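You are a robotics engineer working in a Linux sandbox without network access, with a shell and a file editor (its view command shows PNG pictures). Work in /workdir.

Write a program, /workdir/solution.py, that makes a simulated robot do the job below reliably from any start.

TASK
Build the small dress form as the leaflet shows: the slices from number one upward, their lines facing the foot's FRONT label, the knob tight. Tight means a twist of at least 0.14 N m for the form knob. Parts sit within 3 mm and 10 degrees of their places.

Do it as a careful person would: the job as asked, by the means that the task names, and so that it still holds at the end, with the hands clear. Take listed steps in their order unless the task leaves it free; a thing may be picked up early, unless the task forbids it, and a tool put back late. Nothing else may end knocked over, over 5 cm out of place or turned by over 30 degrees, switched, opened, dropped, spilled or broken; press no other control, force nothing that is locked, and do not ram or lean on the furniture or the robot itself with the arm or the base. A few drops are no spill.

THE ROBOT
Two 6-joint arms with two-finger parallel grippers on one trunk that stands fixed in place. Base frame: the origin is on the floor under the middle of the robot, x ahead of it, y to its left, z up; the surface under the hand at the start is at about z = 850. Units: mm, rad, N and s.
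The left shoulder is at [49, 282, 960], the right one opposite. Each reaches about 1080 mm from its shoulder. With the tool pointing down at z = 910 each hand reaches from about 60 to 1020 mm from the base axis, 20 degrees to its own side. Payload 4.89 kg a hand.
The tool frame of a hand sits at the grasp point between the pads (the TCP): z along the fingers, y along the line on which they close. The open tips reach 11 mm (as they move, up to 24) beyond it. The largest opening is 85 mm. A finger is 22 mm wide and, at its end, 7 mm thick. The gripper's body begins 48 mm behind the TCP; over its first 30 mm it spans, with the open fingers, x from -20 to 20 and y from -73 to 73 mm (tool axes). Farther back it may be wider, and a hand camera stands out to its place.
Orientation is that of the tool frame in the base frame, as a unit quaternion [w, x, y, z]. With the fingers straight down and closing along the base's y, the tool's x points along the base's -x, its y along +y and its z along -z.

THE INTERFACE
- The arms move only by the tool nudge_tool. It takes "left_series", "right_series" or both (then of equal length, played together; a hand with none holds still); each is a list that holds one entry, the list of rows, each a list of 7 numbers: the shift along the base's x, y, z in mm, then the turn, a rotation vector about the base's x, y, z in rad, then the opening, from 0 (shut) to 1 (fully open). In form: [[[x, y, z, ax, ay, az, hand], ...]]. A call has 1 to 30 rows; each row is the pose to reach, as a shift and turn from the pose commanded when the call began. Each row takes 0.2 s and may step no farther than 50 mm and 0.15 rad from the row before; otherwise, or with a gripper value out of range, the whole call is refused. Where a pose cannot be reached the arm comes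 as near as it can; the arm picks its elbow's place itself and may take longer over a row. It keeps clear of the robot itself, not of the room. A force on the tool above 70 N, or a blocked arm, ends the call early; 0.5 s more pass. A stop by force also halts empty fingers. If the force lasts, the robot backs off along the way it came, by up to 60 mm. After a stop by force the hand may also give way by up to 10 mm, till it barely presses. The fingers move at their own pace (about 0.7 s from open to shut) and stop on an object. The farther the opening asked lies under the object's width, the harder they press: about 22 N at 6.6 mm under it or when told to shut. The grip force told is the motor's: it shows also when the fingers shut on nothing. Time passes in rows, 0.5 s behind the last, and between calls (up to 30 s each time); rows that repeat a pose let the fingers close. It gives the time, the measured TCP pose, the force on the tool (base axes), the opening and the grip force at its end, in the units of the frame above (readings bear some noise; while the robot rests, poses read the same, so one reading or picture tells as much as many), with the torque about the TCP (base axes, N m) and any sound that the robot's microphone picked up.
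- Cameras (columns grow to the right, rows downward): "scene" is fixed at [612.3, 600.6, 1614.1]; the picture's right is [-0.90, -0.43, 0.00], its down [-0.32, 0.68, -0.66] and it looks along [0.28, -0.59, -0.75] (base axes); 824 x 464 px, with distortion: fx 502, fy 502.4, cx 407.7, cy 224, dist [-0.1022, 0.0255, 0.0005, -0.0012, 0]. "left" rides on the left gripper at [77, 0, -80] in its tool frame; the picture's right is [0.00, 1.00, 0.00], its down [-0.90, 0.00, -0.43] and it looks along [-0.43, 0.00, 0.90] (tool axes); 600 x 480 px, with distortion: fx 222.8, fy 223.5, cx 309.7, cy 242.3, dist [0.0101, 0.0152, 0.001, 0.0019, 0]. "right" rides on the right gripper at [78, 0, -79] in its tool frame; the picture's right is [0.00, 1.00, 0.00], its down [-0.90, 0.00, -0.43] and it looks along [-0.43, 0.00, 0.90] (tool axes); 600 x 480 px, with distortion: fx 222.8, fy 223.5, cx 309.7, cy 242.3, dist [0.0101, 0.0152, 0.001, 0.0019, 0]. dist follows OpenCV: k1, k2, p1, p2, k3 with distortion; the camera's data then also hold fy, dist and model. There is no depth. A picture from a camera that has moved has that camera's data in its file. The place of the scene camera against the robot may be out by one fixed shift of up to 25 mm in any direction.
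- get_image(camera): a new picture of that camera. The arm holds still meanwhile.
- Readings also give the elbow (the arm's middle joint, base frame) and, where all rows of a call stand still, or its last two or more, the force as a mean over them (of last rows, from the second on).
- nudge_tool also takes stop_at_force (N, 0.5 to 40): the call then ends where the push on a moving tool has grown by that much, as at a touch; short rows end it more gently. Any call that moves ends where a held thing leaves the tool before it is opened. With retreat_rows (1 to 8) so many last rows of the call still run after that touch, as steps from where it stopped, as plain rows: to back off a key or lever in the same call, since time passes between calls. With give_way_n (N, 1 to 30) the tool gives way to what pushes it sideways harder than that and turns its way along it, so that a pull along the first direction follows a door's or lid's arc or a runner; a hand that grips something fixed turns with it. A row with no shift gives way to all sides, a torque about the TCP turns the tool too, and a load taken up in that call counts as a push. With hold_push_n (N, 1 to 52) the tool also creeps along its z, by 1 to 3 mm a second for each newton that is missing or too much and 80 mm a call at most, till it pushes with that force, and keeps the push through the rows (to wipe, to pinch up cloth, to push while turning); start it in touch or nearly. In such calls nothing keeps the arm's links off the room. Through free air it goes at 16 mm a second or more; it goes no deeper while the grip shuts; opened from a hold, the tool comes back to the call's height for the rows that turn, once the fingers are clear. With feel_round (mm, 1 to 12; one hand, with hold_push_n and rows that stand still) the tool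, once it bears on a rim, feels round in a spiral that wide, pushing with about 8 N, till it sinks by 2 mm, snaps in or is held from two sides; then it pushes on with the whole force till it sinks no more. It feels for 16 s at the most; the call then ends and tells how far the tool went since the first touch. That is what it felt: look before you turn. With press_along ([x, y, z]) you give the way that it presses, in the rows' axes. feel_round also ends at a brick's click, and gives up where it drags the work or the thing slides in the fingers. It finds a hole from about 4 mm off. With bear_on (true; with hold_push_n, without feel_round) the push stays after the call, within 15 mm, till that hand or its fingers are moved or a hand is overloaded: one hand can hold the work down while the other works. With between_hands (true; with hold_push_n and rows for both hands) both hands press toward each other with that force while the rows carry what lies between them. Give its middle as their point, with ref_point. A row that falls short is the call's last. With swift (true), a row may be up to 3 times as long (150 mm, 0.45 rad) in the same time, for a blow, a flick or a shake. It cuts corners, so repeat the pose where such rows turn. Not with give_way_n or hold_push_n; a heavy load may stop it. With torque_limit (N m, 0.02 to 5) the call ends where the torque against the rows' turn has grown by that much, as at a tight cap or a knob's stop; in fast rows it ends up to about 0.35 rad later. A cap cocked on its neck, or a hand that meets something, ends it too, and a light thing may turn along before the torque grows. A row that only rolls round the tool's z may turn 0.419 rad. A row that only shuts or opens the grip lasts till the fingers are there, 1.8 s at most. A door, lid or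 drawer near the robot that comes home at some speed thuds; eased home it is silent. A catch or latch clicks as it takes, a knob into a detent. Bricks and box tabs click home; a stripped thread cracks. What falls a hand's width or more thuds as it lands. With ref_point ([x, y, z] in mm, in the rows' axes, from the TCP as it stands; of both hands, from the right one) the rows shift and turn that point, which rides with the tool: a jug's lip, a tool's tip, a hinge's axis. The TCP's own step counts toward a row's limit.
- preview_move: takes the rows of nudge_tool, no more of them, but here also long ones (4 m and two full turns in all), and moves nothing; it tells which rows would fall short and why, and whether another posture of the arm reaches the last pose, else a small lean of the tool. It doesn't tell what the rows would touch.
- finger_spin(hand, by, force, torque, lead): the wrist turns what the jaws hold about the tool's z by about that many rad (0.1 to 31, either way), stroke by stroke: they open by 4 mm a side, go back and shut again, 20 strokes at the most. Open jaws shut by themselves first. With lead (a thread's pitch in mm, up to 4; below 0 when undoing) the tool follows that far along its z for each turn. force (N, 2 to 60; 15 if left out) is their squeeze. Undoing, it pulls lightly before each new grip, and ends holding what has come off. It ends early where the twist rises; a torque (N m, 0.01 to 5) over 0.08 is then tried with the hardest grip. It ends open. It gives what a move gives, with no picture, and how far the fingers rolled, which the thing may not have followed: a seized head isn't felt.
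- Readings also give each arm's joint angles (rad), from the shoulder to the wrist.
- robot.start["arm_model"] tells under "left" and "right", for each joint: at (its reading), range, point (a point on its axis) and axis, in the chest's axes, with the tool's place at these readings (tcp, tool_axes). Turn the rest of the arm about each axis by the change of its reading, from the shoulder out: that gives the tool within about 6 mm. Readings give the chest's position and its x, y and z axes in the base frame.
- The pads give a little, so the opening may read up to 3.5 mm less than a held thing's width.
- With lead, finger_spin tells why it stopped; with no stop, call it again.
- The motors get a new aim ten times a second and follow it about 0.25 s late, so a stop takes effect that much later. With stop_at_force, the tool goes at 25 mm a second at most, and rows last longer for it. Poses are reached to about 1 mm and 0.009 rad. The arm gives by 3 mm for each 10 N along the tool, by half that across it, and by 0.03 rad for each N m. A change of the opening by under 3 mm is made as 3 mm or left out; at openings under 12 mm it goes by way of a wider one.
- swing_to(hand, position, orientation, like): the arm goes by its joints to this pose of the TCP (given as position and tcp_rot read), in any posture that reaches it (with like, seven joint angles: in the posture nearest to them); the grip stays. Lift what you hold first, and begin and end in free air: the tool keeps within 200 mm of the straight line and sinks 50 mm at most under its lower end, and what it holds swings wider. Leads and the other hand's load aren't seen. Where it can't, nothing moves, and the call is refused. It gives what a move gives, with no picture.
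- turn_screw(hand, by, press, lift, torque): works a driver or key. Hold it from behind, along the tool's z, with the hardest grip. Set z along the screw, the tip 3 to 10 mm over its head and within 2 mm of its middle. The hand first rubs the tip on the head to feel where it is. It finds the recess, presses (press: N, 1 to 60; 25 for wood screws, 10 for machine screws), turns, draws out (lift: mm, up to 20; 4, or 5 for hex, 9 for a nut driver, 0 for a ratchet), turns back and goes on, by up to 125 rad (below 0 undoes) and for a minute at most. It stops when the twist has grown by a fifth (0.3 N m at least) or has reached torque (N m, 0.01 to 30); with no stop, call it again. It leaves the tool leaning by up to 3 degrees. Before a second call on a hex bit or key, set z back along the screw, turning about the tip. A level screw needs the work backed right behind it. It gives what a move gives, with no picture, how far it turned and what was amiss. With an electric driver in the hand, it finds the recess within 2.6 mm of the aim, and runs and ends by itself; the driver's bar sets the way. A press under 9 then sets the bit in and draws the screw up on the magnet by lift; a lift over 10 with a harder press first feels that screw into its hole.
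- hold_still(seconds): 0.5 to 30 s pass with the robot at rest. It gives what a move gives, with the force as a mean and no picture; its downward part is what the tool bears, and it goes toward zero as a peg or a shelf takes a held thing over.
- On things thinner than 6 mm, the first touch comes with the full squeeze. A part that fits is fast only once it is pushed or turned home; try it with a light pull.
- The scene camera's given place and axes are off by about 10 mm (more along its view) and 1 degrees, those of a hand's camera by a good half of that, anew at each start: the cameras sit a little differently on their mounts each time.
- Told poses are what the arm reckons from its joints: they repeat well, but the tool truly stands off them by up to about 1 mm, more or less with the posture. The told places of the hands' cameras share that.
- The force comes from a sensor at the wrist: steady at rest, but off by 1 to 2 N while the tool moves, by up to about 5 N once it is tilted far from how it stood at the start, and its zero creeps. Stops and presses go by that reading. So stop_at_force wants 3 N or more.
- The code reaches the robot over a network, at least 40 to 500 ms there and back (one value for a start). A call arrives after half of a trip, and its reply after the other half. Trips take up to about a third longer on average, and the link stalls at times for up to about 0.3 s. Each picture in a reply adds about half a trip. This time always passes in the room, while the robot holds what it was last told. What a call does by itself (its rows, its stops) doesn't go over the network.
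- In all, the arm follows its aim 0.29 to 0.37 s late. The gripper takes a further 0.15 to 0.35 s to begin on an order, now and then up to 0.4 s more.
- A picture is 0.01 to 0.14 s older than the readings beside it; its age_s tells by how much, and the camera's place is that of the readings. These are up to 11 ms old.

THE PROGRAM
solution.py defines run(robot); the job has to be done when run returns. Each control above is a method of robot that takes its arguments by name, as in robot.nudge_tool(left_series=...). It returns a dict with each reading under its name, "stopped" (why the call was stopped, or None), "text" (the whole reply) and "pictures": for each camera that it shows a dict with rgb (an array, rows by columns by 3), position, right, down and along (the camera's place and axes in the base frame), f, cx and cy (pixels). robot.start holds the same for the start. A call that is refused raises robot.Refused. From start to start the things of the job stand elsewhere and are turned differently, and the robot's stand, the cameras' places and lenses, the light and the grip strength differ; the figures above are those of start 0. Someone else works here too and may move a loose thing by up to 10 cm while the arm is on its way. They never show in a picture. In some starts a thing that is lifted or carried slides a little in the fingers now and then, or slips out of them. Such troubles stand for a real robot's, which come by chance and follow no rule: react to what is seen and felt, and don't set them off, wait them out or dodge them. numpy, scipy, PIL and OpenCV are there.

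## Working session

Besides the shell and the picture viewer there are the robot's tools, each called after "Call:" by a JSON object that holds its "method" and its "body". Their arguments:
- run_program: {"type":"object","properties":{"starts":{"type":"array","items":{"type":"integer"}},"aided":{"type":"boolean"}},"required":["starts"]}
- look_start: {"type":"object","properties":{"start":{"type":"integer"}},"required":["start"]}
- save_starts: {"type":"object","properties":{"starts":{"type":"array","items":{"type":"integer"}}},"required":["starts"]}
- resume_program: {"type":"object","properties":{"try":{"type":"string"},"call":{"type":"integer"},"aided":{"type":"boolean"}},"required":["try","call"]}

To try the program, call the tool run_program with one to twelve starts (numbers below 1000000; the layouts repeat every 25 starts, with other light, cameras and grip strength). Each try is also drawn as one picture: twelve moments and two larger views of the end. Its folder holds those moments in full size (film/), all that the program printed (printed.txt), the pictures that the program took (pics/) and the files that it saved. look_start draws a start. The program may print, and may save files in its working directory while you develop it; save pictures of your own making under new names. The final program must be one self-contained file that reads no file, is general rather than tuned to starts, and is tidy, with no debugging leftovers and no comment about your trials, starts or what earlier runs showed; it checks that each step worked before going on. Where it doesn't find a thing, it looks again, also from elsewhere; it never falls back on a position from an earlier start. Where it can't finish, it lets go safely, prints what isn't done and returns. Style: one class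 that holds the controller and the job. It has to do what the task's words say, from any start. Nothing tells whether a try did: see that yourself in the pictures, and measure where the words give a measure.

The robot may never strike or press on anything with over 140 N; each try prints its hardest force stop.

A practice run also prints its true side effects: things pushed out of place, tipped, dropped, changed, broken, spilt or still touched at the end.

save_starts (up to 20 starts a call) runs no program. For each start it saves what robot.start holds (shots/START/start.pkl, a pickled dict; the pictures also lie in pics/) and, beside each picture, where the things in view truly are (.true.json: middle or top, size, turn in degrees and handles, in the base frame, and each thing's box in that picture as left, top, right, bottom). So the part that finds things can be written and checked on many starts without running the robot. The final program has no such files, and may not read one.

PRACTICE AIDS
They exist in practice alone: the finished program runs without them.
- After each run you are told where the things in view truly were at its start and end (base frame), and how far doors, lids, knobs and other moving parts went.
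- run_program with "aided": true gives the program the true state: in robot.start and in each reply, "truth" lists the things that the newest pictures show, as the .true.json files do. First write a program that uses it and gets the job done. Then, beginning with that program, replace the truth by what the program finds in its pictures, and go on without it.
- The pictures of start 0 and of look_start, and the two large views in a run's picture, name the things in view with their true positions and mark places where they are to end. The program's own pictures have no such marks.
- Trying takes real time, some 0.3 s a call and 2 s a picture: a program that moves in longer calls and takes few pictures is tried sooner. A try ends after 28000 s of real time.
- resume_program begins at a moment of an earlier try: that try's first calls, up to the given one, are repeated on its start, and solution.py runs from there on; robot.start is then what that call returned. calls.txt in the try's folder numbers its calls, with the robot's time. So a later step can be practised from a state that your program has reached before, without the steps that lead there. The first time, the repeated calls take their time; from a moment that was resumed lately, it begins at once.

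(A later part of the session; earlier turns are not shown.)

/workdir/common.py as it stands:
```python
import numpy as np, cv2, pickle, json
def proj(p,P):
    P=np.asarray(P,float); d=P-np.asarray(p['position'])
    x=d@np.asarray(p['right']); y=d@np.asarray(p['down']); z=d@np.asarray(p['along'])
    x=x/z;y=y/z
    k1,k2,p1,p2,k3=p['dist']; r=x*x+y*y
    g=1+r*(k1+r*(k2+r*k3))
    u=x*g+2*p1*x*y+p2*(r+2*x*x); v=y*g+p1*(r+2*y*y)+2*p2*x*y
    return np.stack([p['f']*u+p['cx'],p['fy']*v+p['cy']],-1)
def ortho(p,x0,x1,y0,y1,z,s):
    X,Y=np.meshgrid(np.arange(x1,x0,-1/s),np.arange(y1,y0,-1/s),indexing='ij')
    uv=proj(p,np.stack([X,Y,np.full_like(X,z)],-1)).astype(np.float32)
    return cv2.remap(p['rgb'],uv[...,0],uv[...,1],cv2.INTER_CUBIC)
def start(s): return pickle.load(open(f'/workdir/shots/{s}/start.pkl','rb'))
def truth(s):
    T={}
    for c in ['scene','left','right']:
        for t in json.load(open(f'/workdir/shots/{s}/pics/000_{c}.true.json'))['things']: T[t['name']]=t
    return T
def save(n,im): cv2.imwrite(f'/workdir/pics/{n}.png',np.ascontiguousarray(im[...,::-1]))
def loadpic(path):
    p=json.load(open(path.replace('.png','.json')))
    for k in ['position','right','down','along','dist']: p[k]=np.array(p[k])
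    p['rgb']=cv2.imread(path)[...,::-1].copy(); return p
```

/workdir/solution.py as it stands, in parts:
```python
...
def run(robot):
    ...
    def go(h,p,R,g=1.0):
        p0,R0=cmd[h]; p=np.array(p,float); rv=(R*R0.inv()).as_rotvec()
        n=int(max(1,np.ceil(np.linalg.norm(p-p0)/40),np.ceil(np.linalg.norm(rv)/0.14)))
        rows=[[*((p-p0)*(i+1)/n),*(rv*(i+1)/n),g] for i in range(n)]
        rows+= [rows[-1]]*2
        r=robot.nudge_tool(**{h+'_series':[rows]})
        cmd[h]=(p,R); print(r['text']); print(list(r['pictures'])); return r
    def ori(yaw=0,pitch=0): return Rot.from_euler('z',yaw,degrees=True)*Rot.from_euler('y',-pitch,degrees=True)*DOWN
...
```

```bash
cd /workdir; ls runs/004_start1 runs/004_start1/pics; head -c 3000 runs/004_start1/printed.txt; grep -E "position: |short|tcp_rot|reach" runs/004_start1/printed.txt | grep -v chest | head -70; cat runs/004_start1/calls.txt | cut -c1-200
python3 -c "
from common import *
import glob
f=sorted(glob.glob('runs/004_start1/pics/*.png')); print(f)
ims=[cv2.imread(x)[...,::-1] for x in f if 'scene' not in x and '000' not in x]
ims+=[ims[0]*0]*(12-len(ims))
save('a',np.vstack([np.hstack(ims[i:i+3]) for i in range(0,12,3)]))
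"
```

```text
runs/004_start1:
calls.txt
film
film.png
pics
printed.txt
solution.py

runs/004_start1/pics:
000_left.json
000_left.png
000_right.json
000_right.png
000_scene.json
000_scene.png
003_left.json
003_left.png
006_left.json
006_left.png
008_left.json
008_left.png
010_left.json
010_left.png
013_left.json
013_left.png
015_left.json
015_left.png
018_left.json
018_left.png
023_right.json
023_right.png
025_right.json
025_right.png
028_right.json
028_right.png
['Refused', 'start']
time_s: 2.4
left_position: [800.1, 199.9, 1150.4]
left_tcp_rot: [-0.001, 0.0, 1.0, 0.0]
left_force: [-0.9, 0.4, 0.4]
left_mean force: [-0.77, 0.2, 0.69]
left_ft_torque: [-0.06, -0.12, 0.0]
left_width: 85.0
left_grip_force: 0.0
left_joint angles: [0.115, 0.742, 0.0, 0.52, 1.26, 1.571, 0.115]
left_elbow: [345.1, 379.9, 1272.9]
right_position: [502.0, -251.0, 1153.6]
right_tcp_rot: [0.001, 0.0, 1.0, 0.0]
right_force: [-0.1, -0.3, 0.2]
right_mean force: [-0.26, -0.33, 0.18]
right_ft_torque: [0.04, -0.02, 0.0]
right_width: 85.0
right_grip_force: 0.0
right_joint angles: [0.079, -0.091, 0.0, 1.63, 1.541, 1.571, 0.079]
right_elbow: [21.1, -415.9, 1383.1]
left joints allow a turn about the tool's z of: [3.142, -2.793]
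chest position: [0.1, 0.0, 959.8]
chest axes: [[1.0, 0.0, 0.0], [0.0, 1.0, 0.0], [0.0, 0.0, 1.0]]
[]
time_s: 4.4
left_position: [950.1, 199.8, 1150.1]
left_tcp_rot: [0.218, -0.001, 0.976, -0.001]
left_force: [-0.2, -1.2, 0.2]
left_mean force: [0.81, -0.85, 0.72]
left_ft_torque: [0.16, -0.04, 0.08]
left_width: 85.0
left_grip_force: 0.0
left_joint angles: [0.108, 0.927, 0.0, 0.356, 1.719, 1.616, 0.099]
left_elbow: [397.0, 376.2, 1214.9]
right_position: [502.0, -250.9, 1153.6]
right_tcp_rot: [0.001, 0.0, 1.0, 0.0]
right_force: [0.2, -0.5, -0.2]
right_mean force: [0.05, -0.54, -0.07]
right_ft_torque: [0.08, 0.01, -0.02]
right_width: 85.0
right_grip_force: 0.0
right_joint angles: [0.079, -0.091, 0.0, 1.63, 1.541, 1.571, 0.079]
right_elbow: [21.1, -415.9, 1383.1]
left joints allow a turn about the tool's z of: [3.142, -2.967]
chest position: [0.1, 0.0, 959.8]
chest axes: [[1.0, 0.0, 0.0], [0.0, 1.0, 0.0], [0.0, 0.0, 1.0]]
[]
time_s: 5.8
left_position: [985.6, 200.3, 1121.6]
left_tcp_rot: [0.231, 0.0, 0.973, 0.002]
left_force: [-0.2, 0.0, -0.2]
left_ft_torque: [0.01, -0.06, 0.01]
left_width: 85.0
left_grip_force: 0.0
left_joint angles: [0.105, 1.129, 0.0, 0.045, 1.639, 1.621, 0.093]
left_elbow: [441.0, 372.8, 1142.1]
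left hand out of reach, approached as far as the arm can: row 2 (row 2: joint 3 at its end (1 is at the shoulder); short by 20.0 mm and 0.0 rad)
right_position: [501.9, -250.9, 1153.7]
right_tcp_rot: [0.001, 0.0, 1.0, 0.0]
right_force: [-1.0, -0.4, 0.8]
right_ft_torque: [0.06, -0.14, -0.01]
right_width: 85.0
right_grip_force: 0.0
right_joint angles: [0.079, -0.091, 0.0, 1.63, 1.541, 1.571, 0.079]
right_elbow: [21.1, -415.9, 1383.1]
left joints allow a turn about the tool's z of: [3.142, -2.967]
chest position: [-0.0, 0.0, 959.8]
chest axes: [[1.0, 0.0, 0.0001], [0.0, 1.0, 0.0], [-0.0001, 0.0, 1.0]]
[]
time_s: 7.1
left_position: [984.1, 188.7, 1120.3]
left_tcp_rot: [0.233, -0.001, 0.973, -0.002]
left_force: [0.1, -0.5, -0.7]
left_ft_torque: [0.05, -0.03, 0.04]
left_width: 85.0
left_grip_force: 0.0
left_joint angles: [0.117, 1.131, 0.0, 0.045, 1.644, 1.62, 0.106]
left_elbow: [440.9, 367.9, 1141.1]
left hand out of reach, approached as far as the arm can: row 1 (row 1: joint 3 at its end (1 is at the shoulder); short left_position: [800.1, 199.9, 1150.4]
left_tcp_rot: [-0.001, 0.0, 1.0, 0.0]
right_position: [502.0, -251.0, 1153.6]
right_tcp_rot: [0.001, 0.0, 1.0, 0.0]
left_position: [950.1, 199.8, 1150.1]
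left_tcp_rot: [0.218, -0.001, 0.976, -0.001]
right_position: [502.0, -250.9, 1153.6]
right_tcp_rot: [0.001, 0.0, 1.0, 0.0]
left_position: [985.6, 200.3, 1121.6]
left_tcp_rot: [0.231, 0.0, 0.973, 0.002]
left hand out of reach, approached as far as the arm can: row 2 (row 2: joint 3 at its end (1 is at the shoulder); short by 20.0 mm and 0.0 rad)
right_position: [501.9, -250.9, 1153.7]
right_tcp_rot: [0.001, 0.0, 1.0, 0.0]
left_position: [984.1, 188.7, 1120.3]
left_tcp_rot: [0.233, -0.001, 0.973, -0.002]
left hand out of reach, approached as far as the arm can: row 1 (row 1: joint 3 at its end (1 is at the shoulder); short by 25.0 mm and 0.0 rad)
right_position: [502.0, -250.9, 1153.6]
right_tcp_rot: [0.001, 0.0, 1.0, 0.0]
left_position: [942.2, 189.8, 1060.0]
left_tcp_rot: [0.107, -0.001, 0.994, -0.003]
left hand out of reach, approached as far as the arm can: row 3 (row 3: joint 3 at its end (1 is at the shoulder); short by 34.0 mm and 0.14 rad)
right_position: [501.9, -250.9, 1153.6]
right_tcp_rot: [0.001, 0.0, 1.0, 0.0]
left_position: [791.8, 299.3, 1059.8]
left_tcp_rot: [0.107, -0.001, 0.994, -0.003]
right_position: [501.9, -250.8, 1153.6]
right_tcp_rot: [0.001, 0.0, 1.0, 0.0]
left_position: [792.0, 299.1, 1059.7]
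left_tcp_rot: [-0.111, -0.001, 0.994, 0.0]
right_position: [502.0, -250.9, 1153.6]
right_tcp_rot: [0.001, 0.0, 1.0, 0.0]
left_position: [792.1, 18.9, 1079.5]
left_tcp_rot: [0.106, -0.002, 0.994, -0.001]
right_position: [501.8, -251.2, 1153.6]
right_tcp_rot: [0.001, 0.0, 1.0, 0.0]
left_position: [792.1, 399.1, 1279.5]
left_tcp_rot: [0.105, -0.002, 0.994, -0.002]
right_position: [501.9, -250.8, 1153.6]
right_tcp_rot: [0.001, 0.0, 1.0, 0.0]
left_position: [792.2, 399.1, 1279.5]
left_tcp_rot: [0.105, -0.002, 0.994, -0.002]
right_position: [875.1, -250.0, 1102.1]
right_tcp_rot: [0.002, 0.0, 1.0, 0.0]
right hand out of reach, approached as far as the arm can: row 11 (row 11: joint 3 at its end (1 is at the shoulder); short by 25.0 mm and 0.0 rad)
left_position: [792.2, 398.9, 1279.5]
left_tcp_rot: [0.105, -0.002, 0.994, -0.002]
right_position: [905.1, -250.3, 922.4]
right_tcp_rot: [0.001, 0.0, 1.0, 0.0]
left_position: [792.2, 398.8, 1279.6]
left_tcp_rot: [0.105, -0.002, 0.994, -0.002]
right_position: [714.8, -200.6, 922.9]
right_tcp_rot: [0.001, 0.0, 1.0, 0.0]
left_position: [792.1, 399.0, 1279.7]
left_tcp_rot: [0.105, -0.002, 0.994, -0.002]
right_position: [715.1, -0.1, 922.7]
right_tcp_rot: [0.001, 0.0, 1.0, 0.0]
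left_position: [792.1, 398.9, 1279.6]
left_tcp_rot: [0.105, -0.002, 0.994, -0.002]
right_position: [715.1, -200.6, 1102.9]
right_tcp_rot: [0.001, 0.0, 1.0, 0.0]
1 2.4 s nudge_tool
2 4.4 s nudge_tool
3 4.4 s get_image
4 5.8 s nudge_tool
5 5.8 s get_image
6 7.1 s nudge_tool
7 7.2 s get_image
8 8.6 s nudge_tool
9 8.7 s get_image
10 11.0 s nudge_tool
11 11.1 s get_image
12 13.2 s nudge_tool
13 13.2 s get_image
14 16.1 s nudge_tool
15 16.1 s get_image
16 19.6 s nudge_tool
17 22.6 s nudge_tool
18 24.8 s nudge_tool
19 24.9 s get_image
20 27.1 s nudge_tool
21 27.2 s get_image
22 29.4 s nudge_tool
23 29.5 s get_image
24 32.1 s nudge_tool
['runs/004_start1/pics/000_left.png', 'runs/004_start1/pics/000_right.png', 'runs/004_start1/pics/000_scene.png', 'runs/004_start1/pics/003_left.png', 'runs/004_start1/pics/006_left.png', 'runs/004_start1/pics/008_left.png', 'runs/004_start1/pics/010_left.png', 'runs/004_start1/pics/013_left.png', 'runs/004_start1/pics/015_left.png', 'runs/004_start1/pics/018_left.png', 'runs/004_start1/pics/023_right.png', 'runs/004_start1/pics/025_right.png', 'runs/004_start1/pics/028_right.png']
```

View /workdir/pics/a.png

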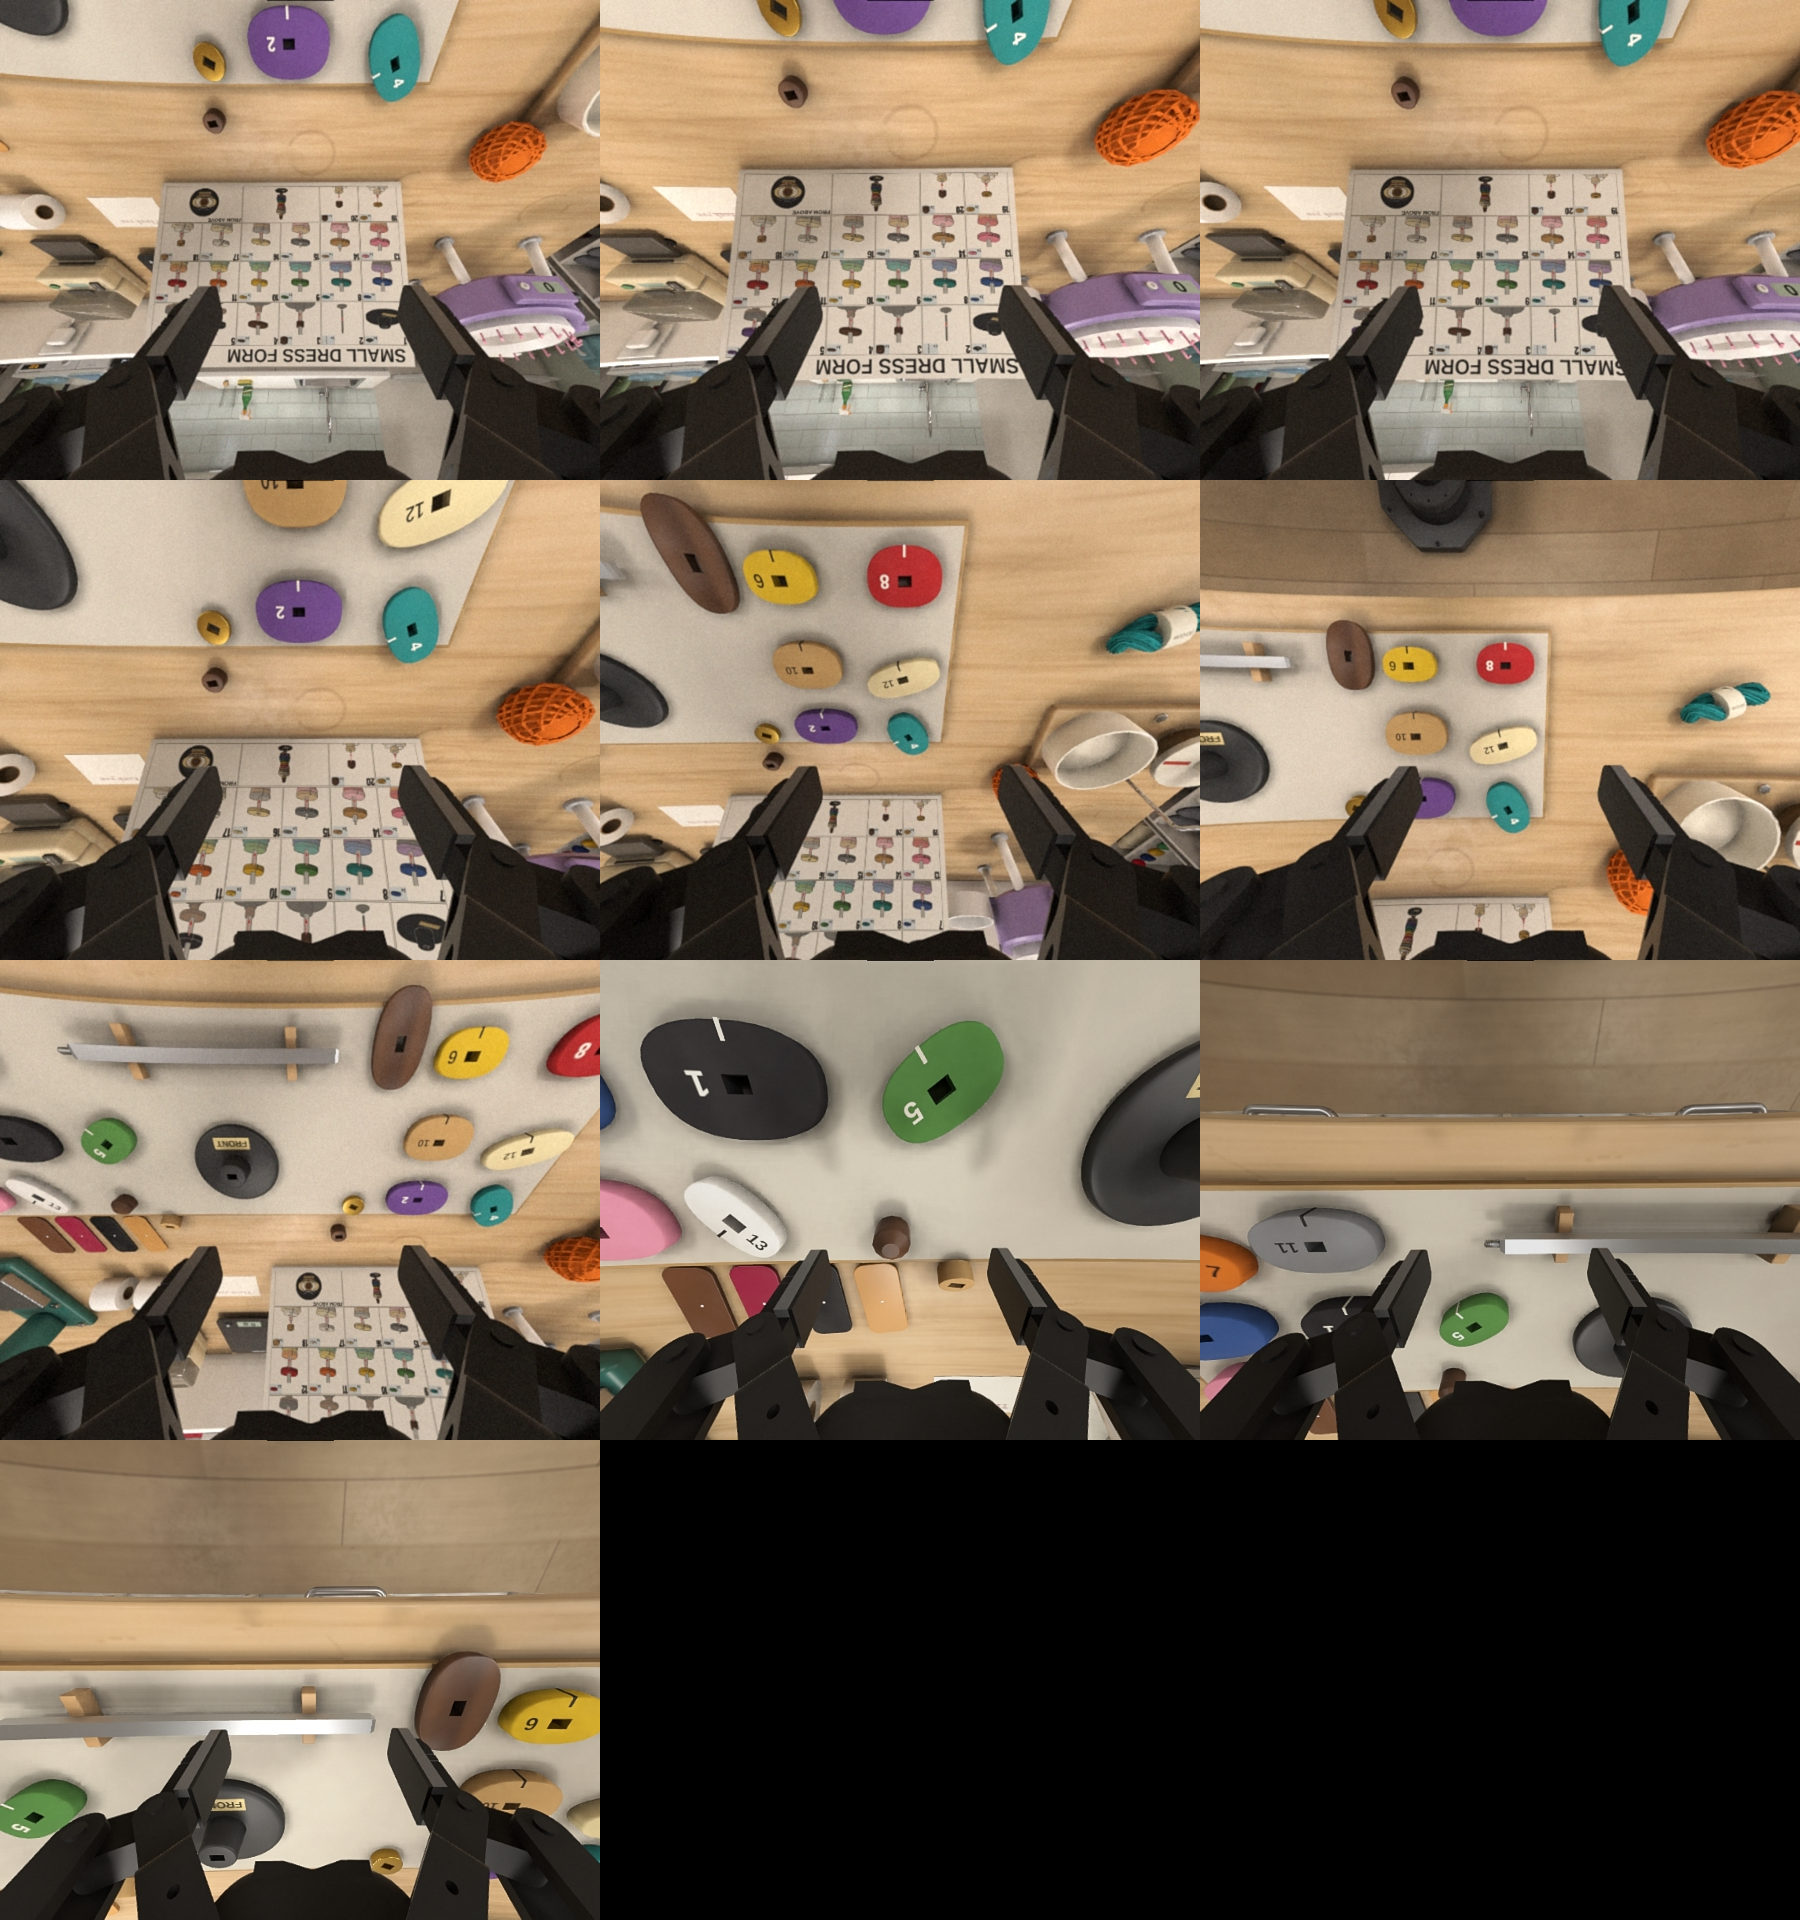

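```bash
cd /workdir; cat > kin.py <<'E'
import numpy as np
from scipy.spatial.transform import Rotation as Rot
def rotm(v):
    a=np.linalg.norm(v)
    if a<1e-12: return np.eye(3)
    x,y,z=v/a; K=np.array([[0,-z,y],[z,0,-x],[-y,x,0]])
    return np.eye(3)+np.sin(a)*K+(1-np.cos(a))*K@K
def ori(psi,th):
    psi,th=np.radians([psi,th])
    z=np.array([np.sin(th)*np.cos(psi),np.sin(th)*np.sin(psi),-np.cos(th)])
    x=np.array([np.cos(th)*np.cos(psi),np.cos(th)*np.sin(psi),np.sin(th)])
    return np.column_stack([x,np.cross(z,x),z])
J=[0,1,3,4,5,6]
class Arm:
    def __init__(s,st,h):
        m=st['arm_model'][h]; c=np.array(st['chest position'])
        s.at=np.array(m['at'])[J]; s.rng=np.array(m['range'])[J]; s.pt=np.array(m['point'])[J]+c
        s.ax=np.array(m['axis'])[J]; s.ax/=np.linalg.norm(s.ax,axis=1)[:,None]
        s.tcp=np.array(m['tcp'])+c; s.R=np.array(m['tool_axes']).T
    def fk(s,q):
        R=np.eye(3);t=np.zeros(3);P=[];A=[]
        for i in range(6):
            P.append(R@s.pt[i]+t);A.append(R@s.ax[i])
            Ri=rotm(s.ax[i]*(q[i]-s.at[i])); t=t+R@(s.pt[i]-Ri@s.pt[i]); R=R@Ri
        return R@s.tcp+t,R@s.R,np.array(P),np.array(A)
    def ik(s,p,R,q):
        q=np.array(q,float)
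        for it in range(60):
            p0,R0,P,A=s.fk(q)
            e=np.r_[p-p0,300*Rot.from_matrix(R@R0.T).as_rotvec()]
            if np.abs(e).max()<0.2: return q
            Jm=np.vstack([np.cross(A,p0-P).T,300*A.T])
            d=np.linalg.solve(Jm.T@Jm+25*np.eye(6),Jm.T@e); d*=min(1,0.3/np.abs(d).max())
            q+=d; q[2]=max(q[2],0.1)
        return None
E
python3 -c "
from kin import *; from common import *
st=start(1)
A={h:Arm(st,h) for h in ['left','right']}
np.set_printoptions(precision=2,suppress=True,linewidth=200)
print(A['right'].fk([0.398, 0.747, 1.1, 1.848, 1.573, 0.396])[0], A['left'].fk([0.117, 1.131, 0.045, 1.644, 1.62, 0.106])[0])
def reach(h,p,psi,th):
    a=A[h]; q=a.at.copy(); p=np.array(p,float)
    R=ori(psi,th); z=R[:,2]
    # seed
    for q6 in [0,1.5,-1.5,2.8,-2.8]:
        q[5]=q6; q[1]=0.6;q[2]=1.0;q[3]=1.7
        r=a.ik(p,R,q)
        if r is not None:
            r[5]=(r[5]+np.pi)%(2*np.pi)-np.pi
            if 0<r[4]<np.pi: return r
for h,p in [('right',(857,-60,1165)),('left',(857,-60,1165)),('left',(857,-110,1165)),('right',(857,40,1165)),('right',(857,-60,915)),('left',(1005,30,875)),('right',(1000,-390,875))]:
  print(h,p)
  for th in [-45,-30,0,30,45,55,60,70,90]:
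    s=''
    for psi in range(-180,180,10):
        q=reach(h,p,psi,th)
        if q is None: s+='.'
        elif abs(q[5])>3.0: s+='6'
        else:
            w=A[h].fk(q)[2][3][2]-850
            s+='#' if w>90 else 'w'
    print('%4d'%th,s)
print('    ',''.join('|' if psi%90==0 else ' ' for psi in range(-180,180,10)))
"
```

```text
[714.59   0.01 922.77] [ 984.06  188.43 1120.92]
right (857, -60, 1165)
 -45 ##########......................####
 -30 #########........................###
   0 ....................................
  30 ...............####66######.........
  45 ..............#####66#######........
  55 .............######66#######........
  60 .............######66#######........
  70 .............#####6666#######.......
  90 ..............6666666666666.........
left (857, -60, 1165)
 -45 ###.........................########
 -30 ..............................######
   0 ....................................
  30 ............###66#..................
  45 ..........#####66####...............
  55 .........######66#####..............
  60 .........######66#####..............
  70 .........######666####..............
  90 ..........66666666666...............
left (857, -110, 1165)
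 -45 ##...........................#######
 -30 ....................................
   0 ....................................
  30 ....................................
  45 ...........####66###................
  55 ..........#####66###................
  60 .........######66####...............
  70 .........#####6666###...............
  90 ..........6666666666................
right (857, 40, 1165)
 -45 #########.........................##
 -30 #######.............................
   0 ....................................
  30 ..................##6####...........
  45 ................####66#####.........
  55 ...............#####66######........
  60 ...............####666######........
  70 ..............#####666######........
  90 ................66666666666.........
right (857, -60, 915)
 -45 ############.................#######
 -30 #############................#######
   0 ###################66###############
  30 ...........########66##########.....
  45 ...........########66#########......
  55 ...........########66#########......
  60 ...........########66#########......
  70 ............##wwww6666wwww####......
  90 ..............6666666666666#........
left (1005, 30, 875)
 -45 ###..........................#######
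 -30 ................................####
   0 ....................................
  30 ..............##66..................
  45 ...........#####66###...............
  55 ...........###ww66ww#...............
  60 ...........wwwww66www...............
  70 ...........wwww6666w................
  90 ..............66666.................
right (1000, -390, 875)
 -45 ########.....................#######
 -30 ########.....................#######
   0 ....................................
  30 ...........######66#######..........
  45 ...........######66#######..........
  55 ...........####ww66ww#####..........
  60 ...........#wwwww66wwww###..........
  70 ...........wwwww6666wwwww#..........
  90 ..............6666666666............
     |        |        |        |        
```

```bash
cd /workdir; cat > dev.py <<'E'
def quat(q): return Rot.from_quat([q[1],q[2],q[3],q[0]]).as_matrix()
def rvec(R): return Rot.from_matrix(R).as_rotvec()
class Dev:
    def __init__(s,robot):
        s.r=robot; s.last=robot.start; s.g={h:min(1,s.last[h+'_width']/85) for h in ('left','right')}
    def pose(s,h): return np.array(s.last[h+'_position']),quat(s.last[h+'_tcp_rot'])
    def go(s,h,p=None,R=None,g=None,step=40,hold=2,show=False,**kw):
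        p0,R0=s.pose(h); p=p0 if p is None else np.array(p,float); R=R0 if R is None else R
        if g is not None: s.g[h]=g
        rv=rvec(R@R0.T)
        n=int(max(1,np.ceil(np.linalg.norm(p-p0)/step),np.ceil(np.linalg.norm(rv)/0.14)))
        rows=[[*((p-p0)*(i+1)/n),*(rv*(i+1)/n),s.g[h]] for i in range(n)]
        rows+= [rows[-1]]*hold
        r=s.last=s.r.nudge_tool(**{h+'_series':[rows[:30]]},**kw)
        s.show(h,show); return r
    def show(s,h,full=False):
        r=s.last
        print(r['time_s'],h,r[h+'_position'],r[h+'_tcp_rot'],'F',r.get(h+'_mean force',r[h+'_force']),'T',r[h+'_ft_torque'],'w',r[h+'_width'],r[h+'_grip_force'],r['stopped'],'| '.join(l for l in r['text'].split('\n') if not l.startswith(('left_','right_','time_s','chest')) and 'joints allow' not in l))
        if full: print(r['text'])
    def pic(s,c):
        r=s.r.get_image(camera=c); print('pic',c,r['text'][:200].replace('\n',' | ')); return r['pictures'][c]
E
cat kin.py dev.py > solution.py; cat >> solution.py <<'E'
def run(robot):
    d=Dev(robot)
    d.go('right',[750,-200,1050],ori(180,0))
    d.go('right',[880,-60,970],ori(180,0)); d.pic('right')
    d.go('right',[900,-60,950],ori(180,0)); d.pic('right')
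    d.go('right',[790,-60,930],ori(180,-25)); d.pic('right')
    d.go('right',[760,-60,930],ori(180,-25)); 
    d.go('right',[790,-210,925],ori(180,0)); d.pic('right')
    d.go('right',[745,-210,905],ori(180,-30)); d.pic('right')
    d.go('right',[790,40,925],ori(180,0)); d.pic('right')
    d.go('right',[745,40,905],ori(180,-30)); d.pic('right')
    d.go('right',[800,-200,950],ori(180,-30));
    d.go('right',[920,-200,915],ori(180,-30)); d.pic('right')
    d.go('right',[960,-200,915],ori(180,-30)); d.pic('right')
    d.go('right',[900,-200,1000],ori(180,0))
    d.go('right',[800,-120,1000],ori(90,0))
    d.go('right',[857,-160,1000],ori(90,60),g=0); d.pic('right')
    d.go('right',[857,-110,893],ori(90,60)); d.pic('right')
    d.pic('scene')
    d.go('right',[857,-60,893],stop_at_force=8,show=True); d.pic('right')
    d.go('right',[857,-160,1000],ori(90,60),g=1);  d.pic('right')
    # look at the hand with the other
    d.go('right',[700,-50,1100],ori(90,60))
    d.go('left',[600,150,1100],ori(180,0))
    d.go('left',[600,150,1100],ori(-90,20))
    d.go('left',[700,130,1100],ori(-90,60)); d.pic('right');d.pic('scene')
    d.go('left',[700,120,1050],ori(180,0)); d.pic('right');d.pic('scene')
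    d.go('left',g=0.5,hold=5); d.pic('right')
    d.go('left',g=0.0,hold=5); d.pic('right')
    d.go('left',[700,300,1100],ori(180,0),g=1)
E
```

```text
(no output)
```

Call:
{"method": "run_program", "body": {"starts": [1]}}

```text
start 1: the program ran to its end; ended at 60 s after 46 calls; force stops 0; side effects: none; picture: runs/005_start1/film.png
truly, at the start (base frame, mm): form pole middle [729.0, -86.0, 875.0], turned 0.0 degrees; form stem middle [989.0, 68.0, 860.0], turned -81.0 degrees; hem plate middle [721.0, 107.0, 864.0], turned -1.0 degrees; black cork slice middle [821.0, -338.0, 865.0], turned -90.0 degrees; purple cork slice middle [911.0, 178.0, 865.0], turned -90.0 degrees; blue cork slice middle [822.0, -454.0, 865.0], turned -90.0 degrees; teal cork slice middle [926.0, 296.0, 865.0], turned 28.0 degrees; green cork slice middle [821.0, -233.0, 865.0], turned -54.0 degrees; yellow cork slice middle [730.0, 178.0, 865.0], turned -90.0 degrees; orange cork slice middle [748.0, -429.0, 865.0], turned 75.0 degrees; red cork slice middle [730.0, 294.0, 865.0], turned -90.0 degrees; pink cork slice middle [903.0, -454.0, 865.0], turned -90.0 degrees; beige cork slice middle [817.0, 178.0, 865.0], turned -90.0 degrees; grey cork slice middle [732.0, -338.0, 865.0], turned -90.0 degrees; cream cork slice middle [834.0, 290.0, 865.0], turned -74.0 degrees; white cork slice middle [903.0, -368.0, 865.0], turned 35.0 degrees
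truly, at the end (base frame, mm): form pole middle [729.0, -85.0, 875.0], turned 0.0 degrees; form stem middle [989.0, 68.0, 860.0], turned -81.0 degrees; hem plate middle [721.0, 108.0, 864.0], turned -1.0 degrees; black cork slice middle [821.0, -337.0, 865.0], turned -90.0 degrees; purple cork slice middle [911.0, 179.0, 865.0], turned -90.0 degrees; blue cork slice middle [822.0, -453.0, 865.0], turned -90.0 degrees; teal cork slice middle [926.0, 297.0, 865.0], turned 28.0 degrees; green cork slice middle [821.0, -232.0, 865.0], turned -54.0 degrees; yellow cork slice middle [730.0, 179.0, 865.0], turned -90.0 degrees; red cork slice middle [730.0, 295.0, 865.0], turned -90.0 degrees; pink cork slice middle [903.0, -453.0, 865.0], turned -90.0 degrees; beige cork slice middle [817.0, 179.0, 865.0], turned -90.0 degrees; cream cork slice middle [834.0, 291.0, 865.0], turned -74.0 degrees; white cork slice middle [903.0, -367.0, 865.0], turned 35.0 degrees; form neck middle [960.0, -211.0, 863.0], turned -105.0 degrees; brass neck cap middle [925.0, 87.0, 863.0], turned 63.0 degrees
24.8 stopped in row 1 (right hand): the force on the tool changed by as much as was asked; the commanded pose now lies on the row's line, as far along as the tool got stopped in row 1 (right hand): the force on the tool changed by as much as was asked; the commanded pose now lies on the row's line, as far along as the tool got
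time_s: 36.4
left_position: [600.4, 220.7, 1121.1]
left_tcp_rot: [-0.001, 0.0, 1.0, 0.0]
left_force: [-0.3, -0.6, 0.7]
left_ft_torque: [0.1, -0.03, 0.0]
left_width: 85.0
left_grip_force: 0.1
left_joint angles: [0.119, 0.162, 0.0, 1.45, 1.611, 1.571, 0.119]
left_elbow: [127.0, 404.8, 1379.2]
right_position: [859.9, -117.4, 902.1]
right_tcp_rot: [-0.355, 0.61, 0.609, 0.362]
right_force: [-1.6, 1.2, 1.3]
right_ft_torque: [-0.27, -0.11, -0.24]
right_width: 0.0
right_grip_force: 24.8
right_joint angles: [-0.054, 0.944, 0.0, 1.108, 1.974, 0.51, 1.473]
right_elbow: [404.1, -431.9, 1209.1]
right joints allow a turn about the tool's z of: [1.571, -4.538]
chest position: [-0.0, -0.1, 960.1]
chest axes: [[1.0, 0.0002, 0.0], [-0.0002, 1.0, -0.0001], [0.0, 0.0001, 1.0]]
stopped in row 1 (right hand): the force on the tool changed by as much as was asked; the commanded pose now lies on the row's line, as far along as the tool got
pic right taken
38.3 right [856.5, -161.8, 1001.4] [-0.353, 0.614, 0.611, 0.353] F [-2.74, 0.44, 1.46] T [-0.22, -0.14, -0.32] w 85.0 0.0 None 
pic right taken
40.8 right [700.1, -49.2, 1100.3] [-0.354, 0.612, 0.613, 0.353] F [-1.87, 0.48, 1.31] T [-0.15, -0.11, -0.22] w 85.0 0.2 None 
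42.4 left [599.9, 149.8, 1100.1] [-0.001, 0.0, 1.0, 0.0] F [-0.18, -0.51, 0.12] T [-0.04, -0.02, 0.0] w 85.0 0.0 None 
45.9 left [599.9, 150.3, 1100.1] [0.12, 0.697, -0.696, 0.121] F [-0.12, -0.57, 0.57] T [0.11, 0.02, 0.0] w 85.0 0.1 None 
48.3 left [700.5, 130.1, 1099.7] [-0.354, -0.611, 0.614, -0.354] F [0.71, -1.33, 1.77] T [0.22, 0.03, -0.06] w 85.0 0.0 None 
pic right taken
pic scene taken
52.5 left [699.3, 120.0, 1050.0] [-0.004, -0.003, 1.0, 0.001] F [-0.17, 0.13, 0.26] T [0.05, -0.09, 0.01] w 85.0 0.1 None 
pic right taken
pic scene taken
55.4 left [699.4, 120.0, 1050.0] [-0.003, -0.003, 1.0, 0.001] F [-0.68, -0.23, 0.29] T [0.02, -0.11, 0.02] w 42.0 0.1 None 
pic right taken
58.1 left [699.4, 120.0, 1050.0] [-0.003, -0.003, 1.0, 0.001] F [-0.69, -0.22, 0.26] T [0.07, -0.08, 0.02] w 0.0 23.4 None 
pic right taken
60.4 left [700.1, 300.1, 1099.9] [0.002, 0.0, 1.0, -0.001] F [-0.46, -0.01, 0.57] T [0.12, -0.01, 0.0] w 85.0 0.0 None
```

```bash
cd /workdir; grep -v "^pic" runs/005_start1/printed.txt | head -17 | cut -c1-330
cat > mont.py <<'E'
import sys,glob,cv2,numpy as np
d=sys.argv[1]; pat=sys.argv[2]; a=int(sys.argv[3]); b=int(sys.argv[4]); cols=int(sys.argv[5]) if len(sys.argv)>5 else 3
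f=[x for x in sorted(glob.glob(d+'/pics/*.png')) if any(p in x for p in pat.split(',')) and '/000_' not in x][a:b]
ims=[]
for x in f:
    im=cv2.imread(x); im=cv2.resize(im,(600,int(600*im.shape[0]/im.shape[1]))); c=np.zeros((480,600,3),np.uint8); c[:im.shape[0]]=im
    cv2.putText(c,x.split('/')[-1][:-4],(5,20),0,0.6,(0,0,255),2); ims.append(c)
ims+=[ims[0]*0]*(-len(ims)%cols)
cv2.imwrite('/workdir/pics/a.png',np.vstack([np.hstack(ims[i:i+cols]) for i in range(0,len(ims),cols)]))
E
python3 mont.py runs/005_start1 right 0 12
```

```text
2.6 right [749.8, -199.8, 1049.5] [0.001, 0.0, 1.0, 0.0] F [0.15, -0.29, 0.67] T [0.04, -0.11, 0.0] w 85.0 0.0 None 
4.6 right [872.6, -66.8, 973.4] [0.001, 0.0, 1.0, -0.001] F [-1.0, -0.4, 0.5] T [0.06, -0.16, 0.01] w 85.0 0.0 None right hand out of reach, approached as far as the arm can: row 6 (row 6: joint 3 at its end (1 is at the shoulder); short by 11.0 mm and 0.0 rad)
5.7 right [875.2, -66.7, 970.3] [0.003, 0.0, 1.0, 0.0] F [-0.2, -0.6, 0.8] T [0.07, -0.04, -0.01] w 85.0 0.1 None right hand out of reach, approached as far as the arm can: row 1 (row 1: joint 3 at its end (1 is at the shoulder); short by 33.0 mm and 0.0 rad)
8.0 right [789.7, -60.9, 930.6] [0.216, -0.001, 0.976, 0.001] F [0.37, -1.33, 0.56] T [0.1, 0.15, 0.02] w 85.0 0.0 None 
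9.5 right [760.0, -59.3, 930.0] [0.216, -0.001, 0.976, 0.001] F [0.01, -1.27, 0.81] T [0.15, 0.17, 0.02] w 85.0 0.1 None 
11.5 right [790.6, -210.6, 924.4] [0.0, 0.001, 1.0, -0.002] F [-0.94, -0.19, 0.59] T [-0.04, -0.09, 0.0] w 85.0 0.0 None 
13.6 right [744.8, -209.7, 905.2] [0.258, 0.0, 0.966, -0.002] F [0.1, -1.72, 1.09] T [0.22, 0.11, 0.07] w 85.0 0.1 None 
16.3 right [789.7, 39.7, 924.6] [0.0, 0.002, 1.0, 0.004] F [-1.18, -0.05, 0.94] T [0.04, -0.15, -0.02] w 85.0 0.2 None 
18.4 right [745.3, 40.4, 905.3] [0.259, 0.001, 0.966, -0.002] F [0.66, -1.72, 1.22] T [0.18, 0.17, 0.06] w 85.0 0.0 None 
21.1 right [800.0, -200.0, 950.1] [0.259, -0.001, 0.966, -0.001] F [0.32, -1.4, 0.36] T [0.05, 0.12, 0.0] w 85.0 0.1 None 
23.1 right [920.1, -200.0, 914.9] [0.259, -0.001, 0.966, -0.001] F [0.88, -1.42, 0.16] T [0.15, 0.01, 0.05] w 85.0 0.1 None 
24.6 right [959.7, -200.2, 915.2] [0.259, 0.0, 0.966, 0.004] F [1.02, -1.45, 0.52] T [0.18, 0.08, 0.07] w 85.0 0.0 None 
26.7 right [900.4, -200.2, 1000.0] [0.0, 0.0, 1.0, -0.003] F [-1.73, -0.07, 0.4] T [-0.03, -0.1, 0.0] w 85.0 0.1 None 
30.2 right [799.8, -119.7, 999.8] [0.002, 0.708, 0.706, 0.001] F [-0.32, -0.13, 0.3] T [0.05, -0.05, 0.01] w 85.0 0.0 None 
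33.0 right [856.7, -160.1, 1000.0] [-0.353, 0.611, 0.614, 0.353] F [-2.36, 1.09, 1.6] T [-0.26, -0.19, -0.38] w 0.0 24.9 None 
34.9 right [858.8, -119.3, 904.2] [-0.354, 0.61, 0.61, 0.362] F [-2.65, -16.34, 21.74] T [-0.09, -0.02, -0.11] w 0.0 24.8 None 
36.4 right [859.9, -117.4, 902.1] [-0.355, 0.61, 0.609, 0.362] F [-1.6, 1.2, 1.3] T [-0.27, -0.11, -0.24] w 0.0 24.8 stopped in row 1 (right hand): the force on the tool changed by as much as was asked; the commanded pose now lies on the row's line, as far along as the tool got stopped in row 1 (right hand): the force on the too
```

View /workdir/pics/a.png

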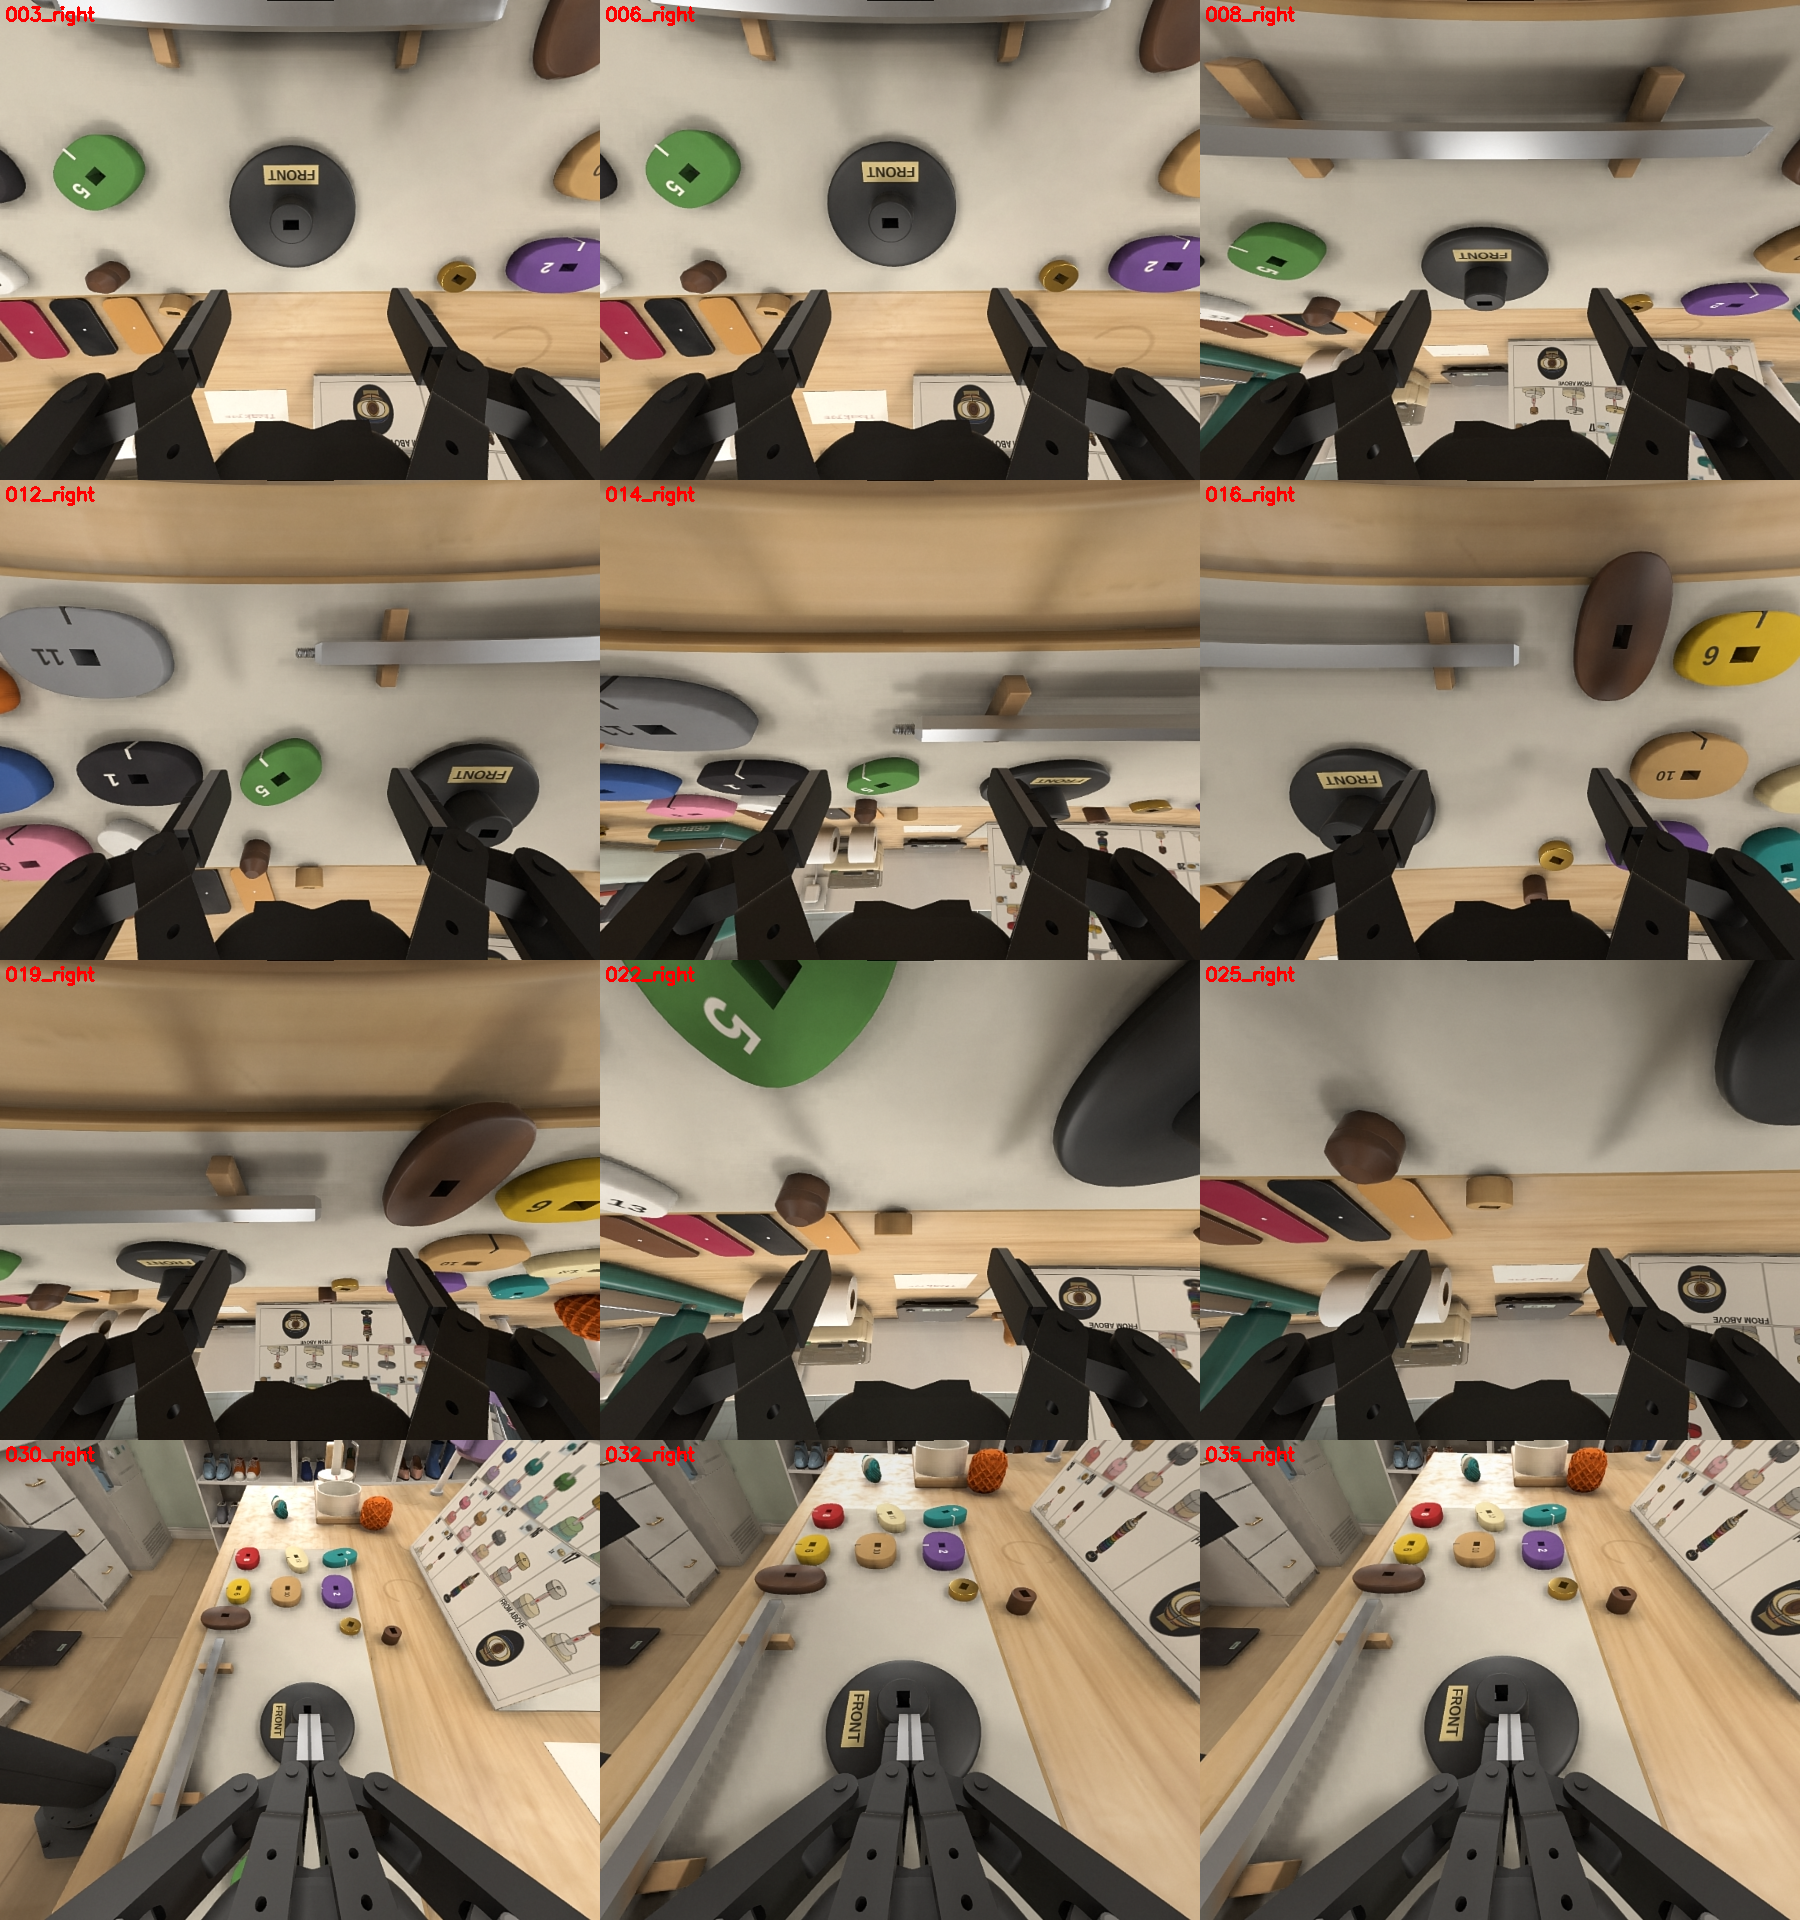

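```bash
cd /workdir; ls runs/005_start1/pics/*.png | tail -12 | tr '\n' ' '; python3 -c "
from common import *
import glob
f=sorted(glob.glob('runs/005_start1/pics/*right.png'))[-5:]
g=sorted(glob.glob('runs/005_start1/pics/*scene.png'))[-3:]
a=[cv2.resize(loadpic(x)['rgb'][0:330,150:450],None,fx=2,fy=2,interpolation=cv2.INTER_CUBIC) for x in [f[1],f[2],f[4]]]
b=[cv2.resize(loadpic(x)['rgb'][0:330,300:750],None,fx=2,fy=2,interpolation=cv2.INTER_CUBIC) for x in g[:2]]
save('a',np.vstack([np.hstack(a),np.hstack(b)]))
"
```

```text
runs/005_start1/pics/025_right.png runs/005_start1/pics/030_right.png runs/005_start1/pics/032_right.png runs/005_start1/pics/033_scene.png runs/005_start1/pics/035_right.png runs/005_start1/pics/037_right.png runs/005_start1/pics/044_right.png runs/005_start1/pics/045_scene.png runs/005_start1/pics/047_right.png runs/005_start1/pics/048_scene.png runs/005_start1/pics/050_right.png runs/005_start1/pics/053_right.png 
```

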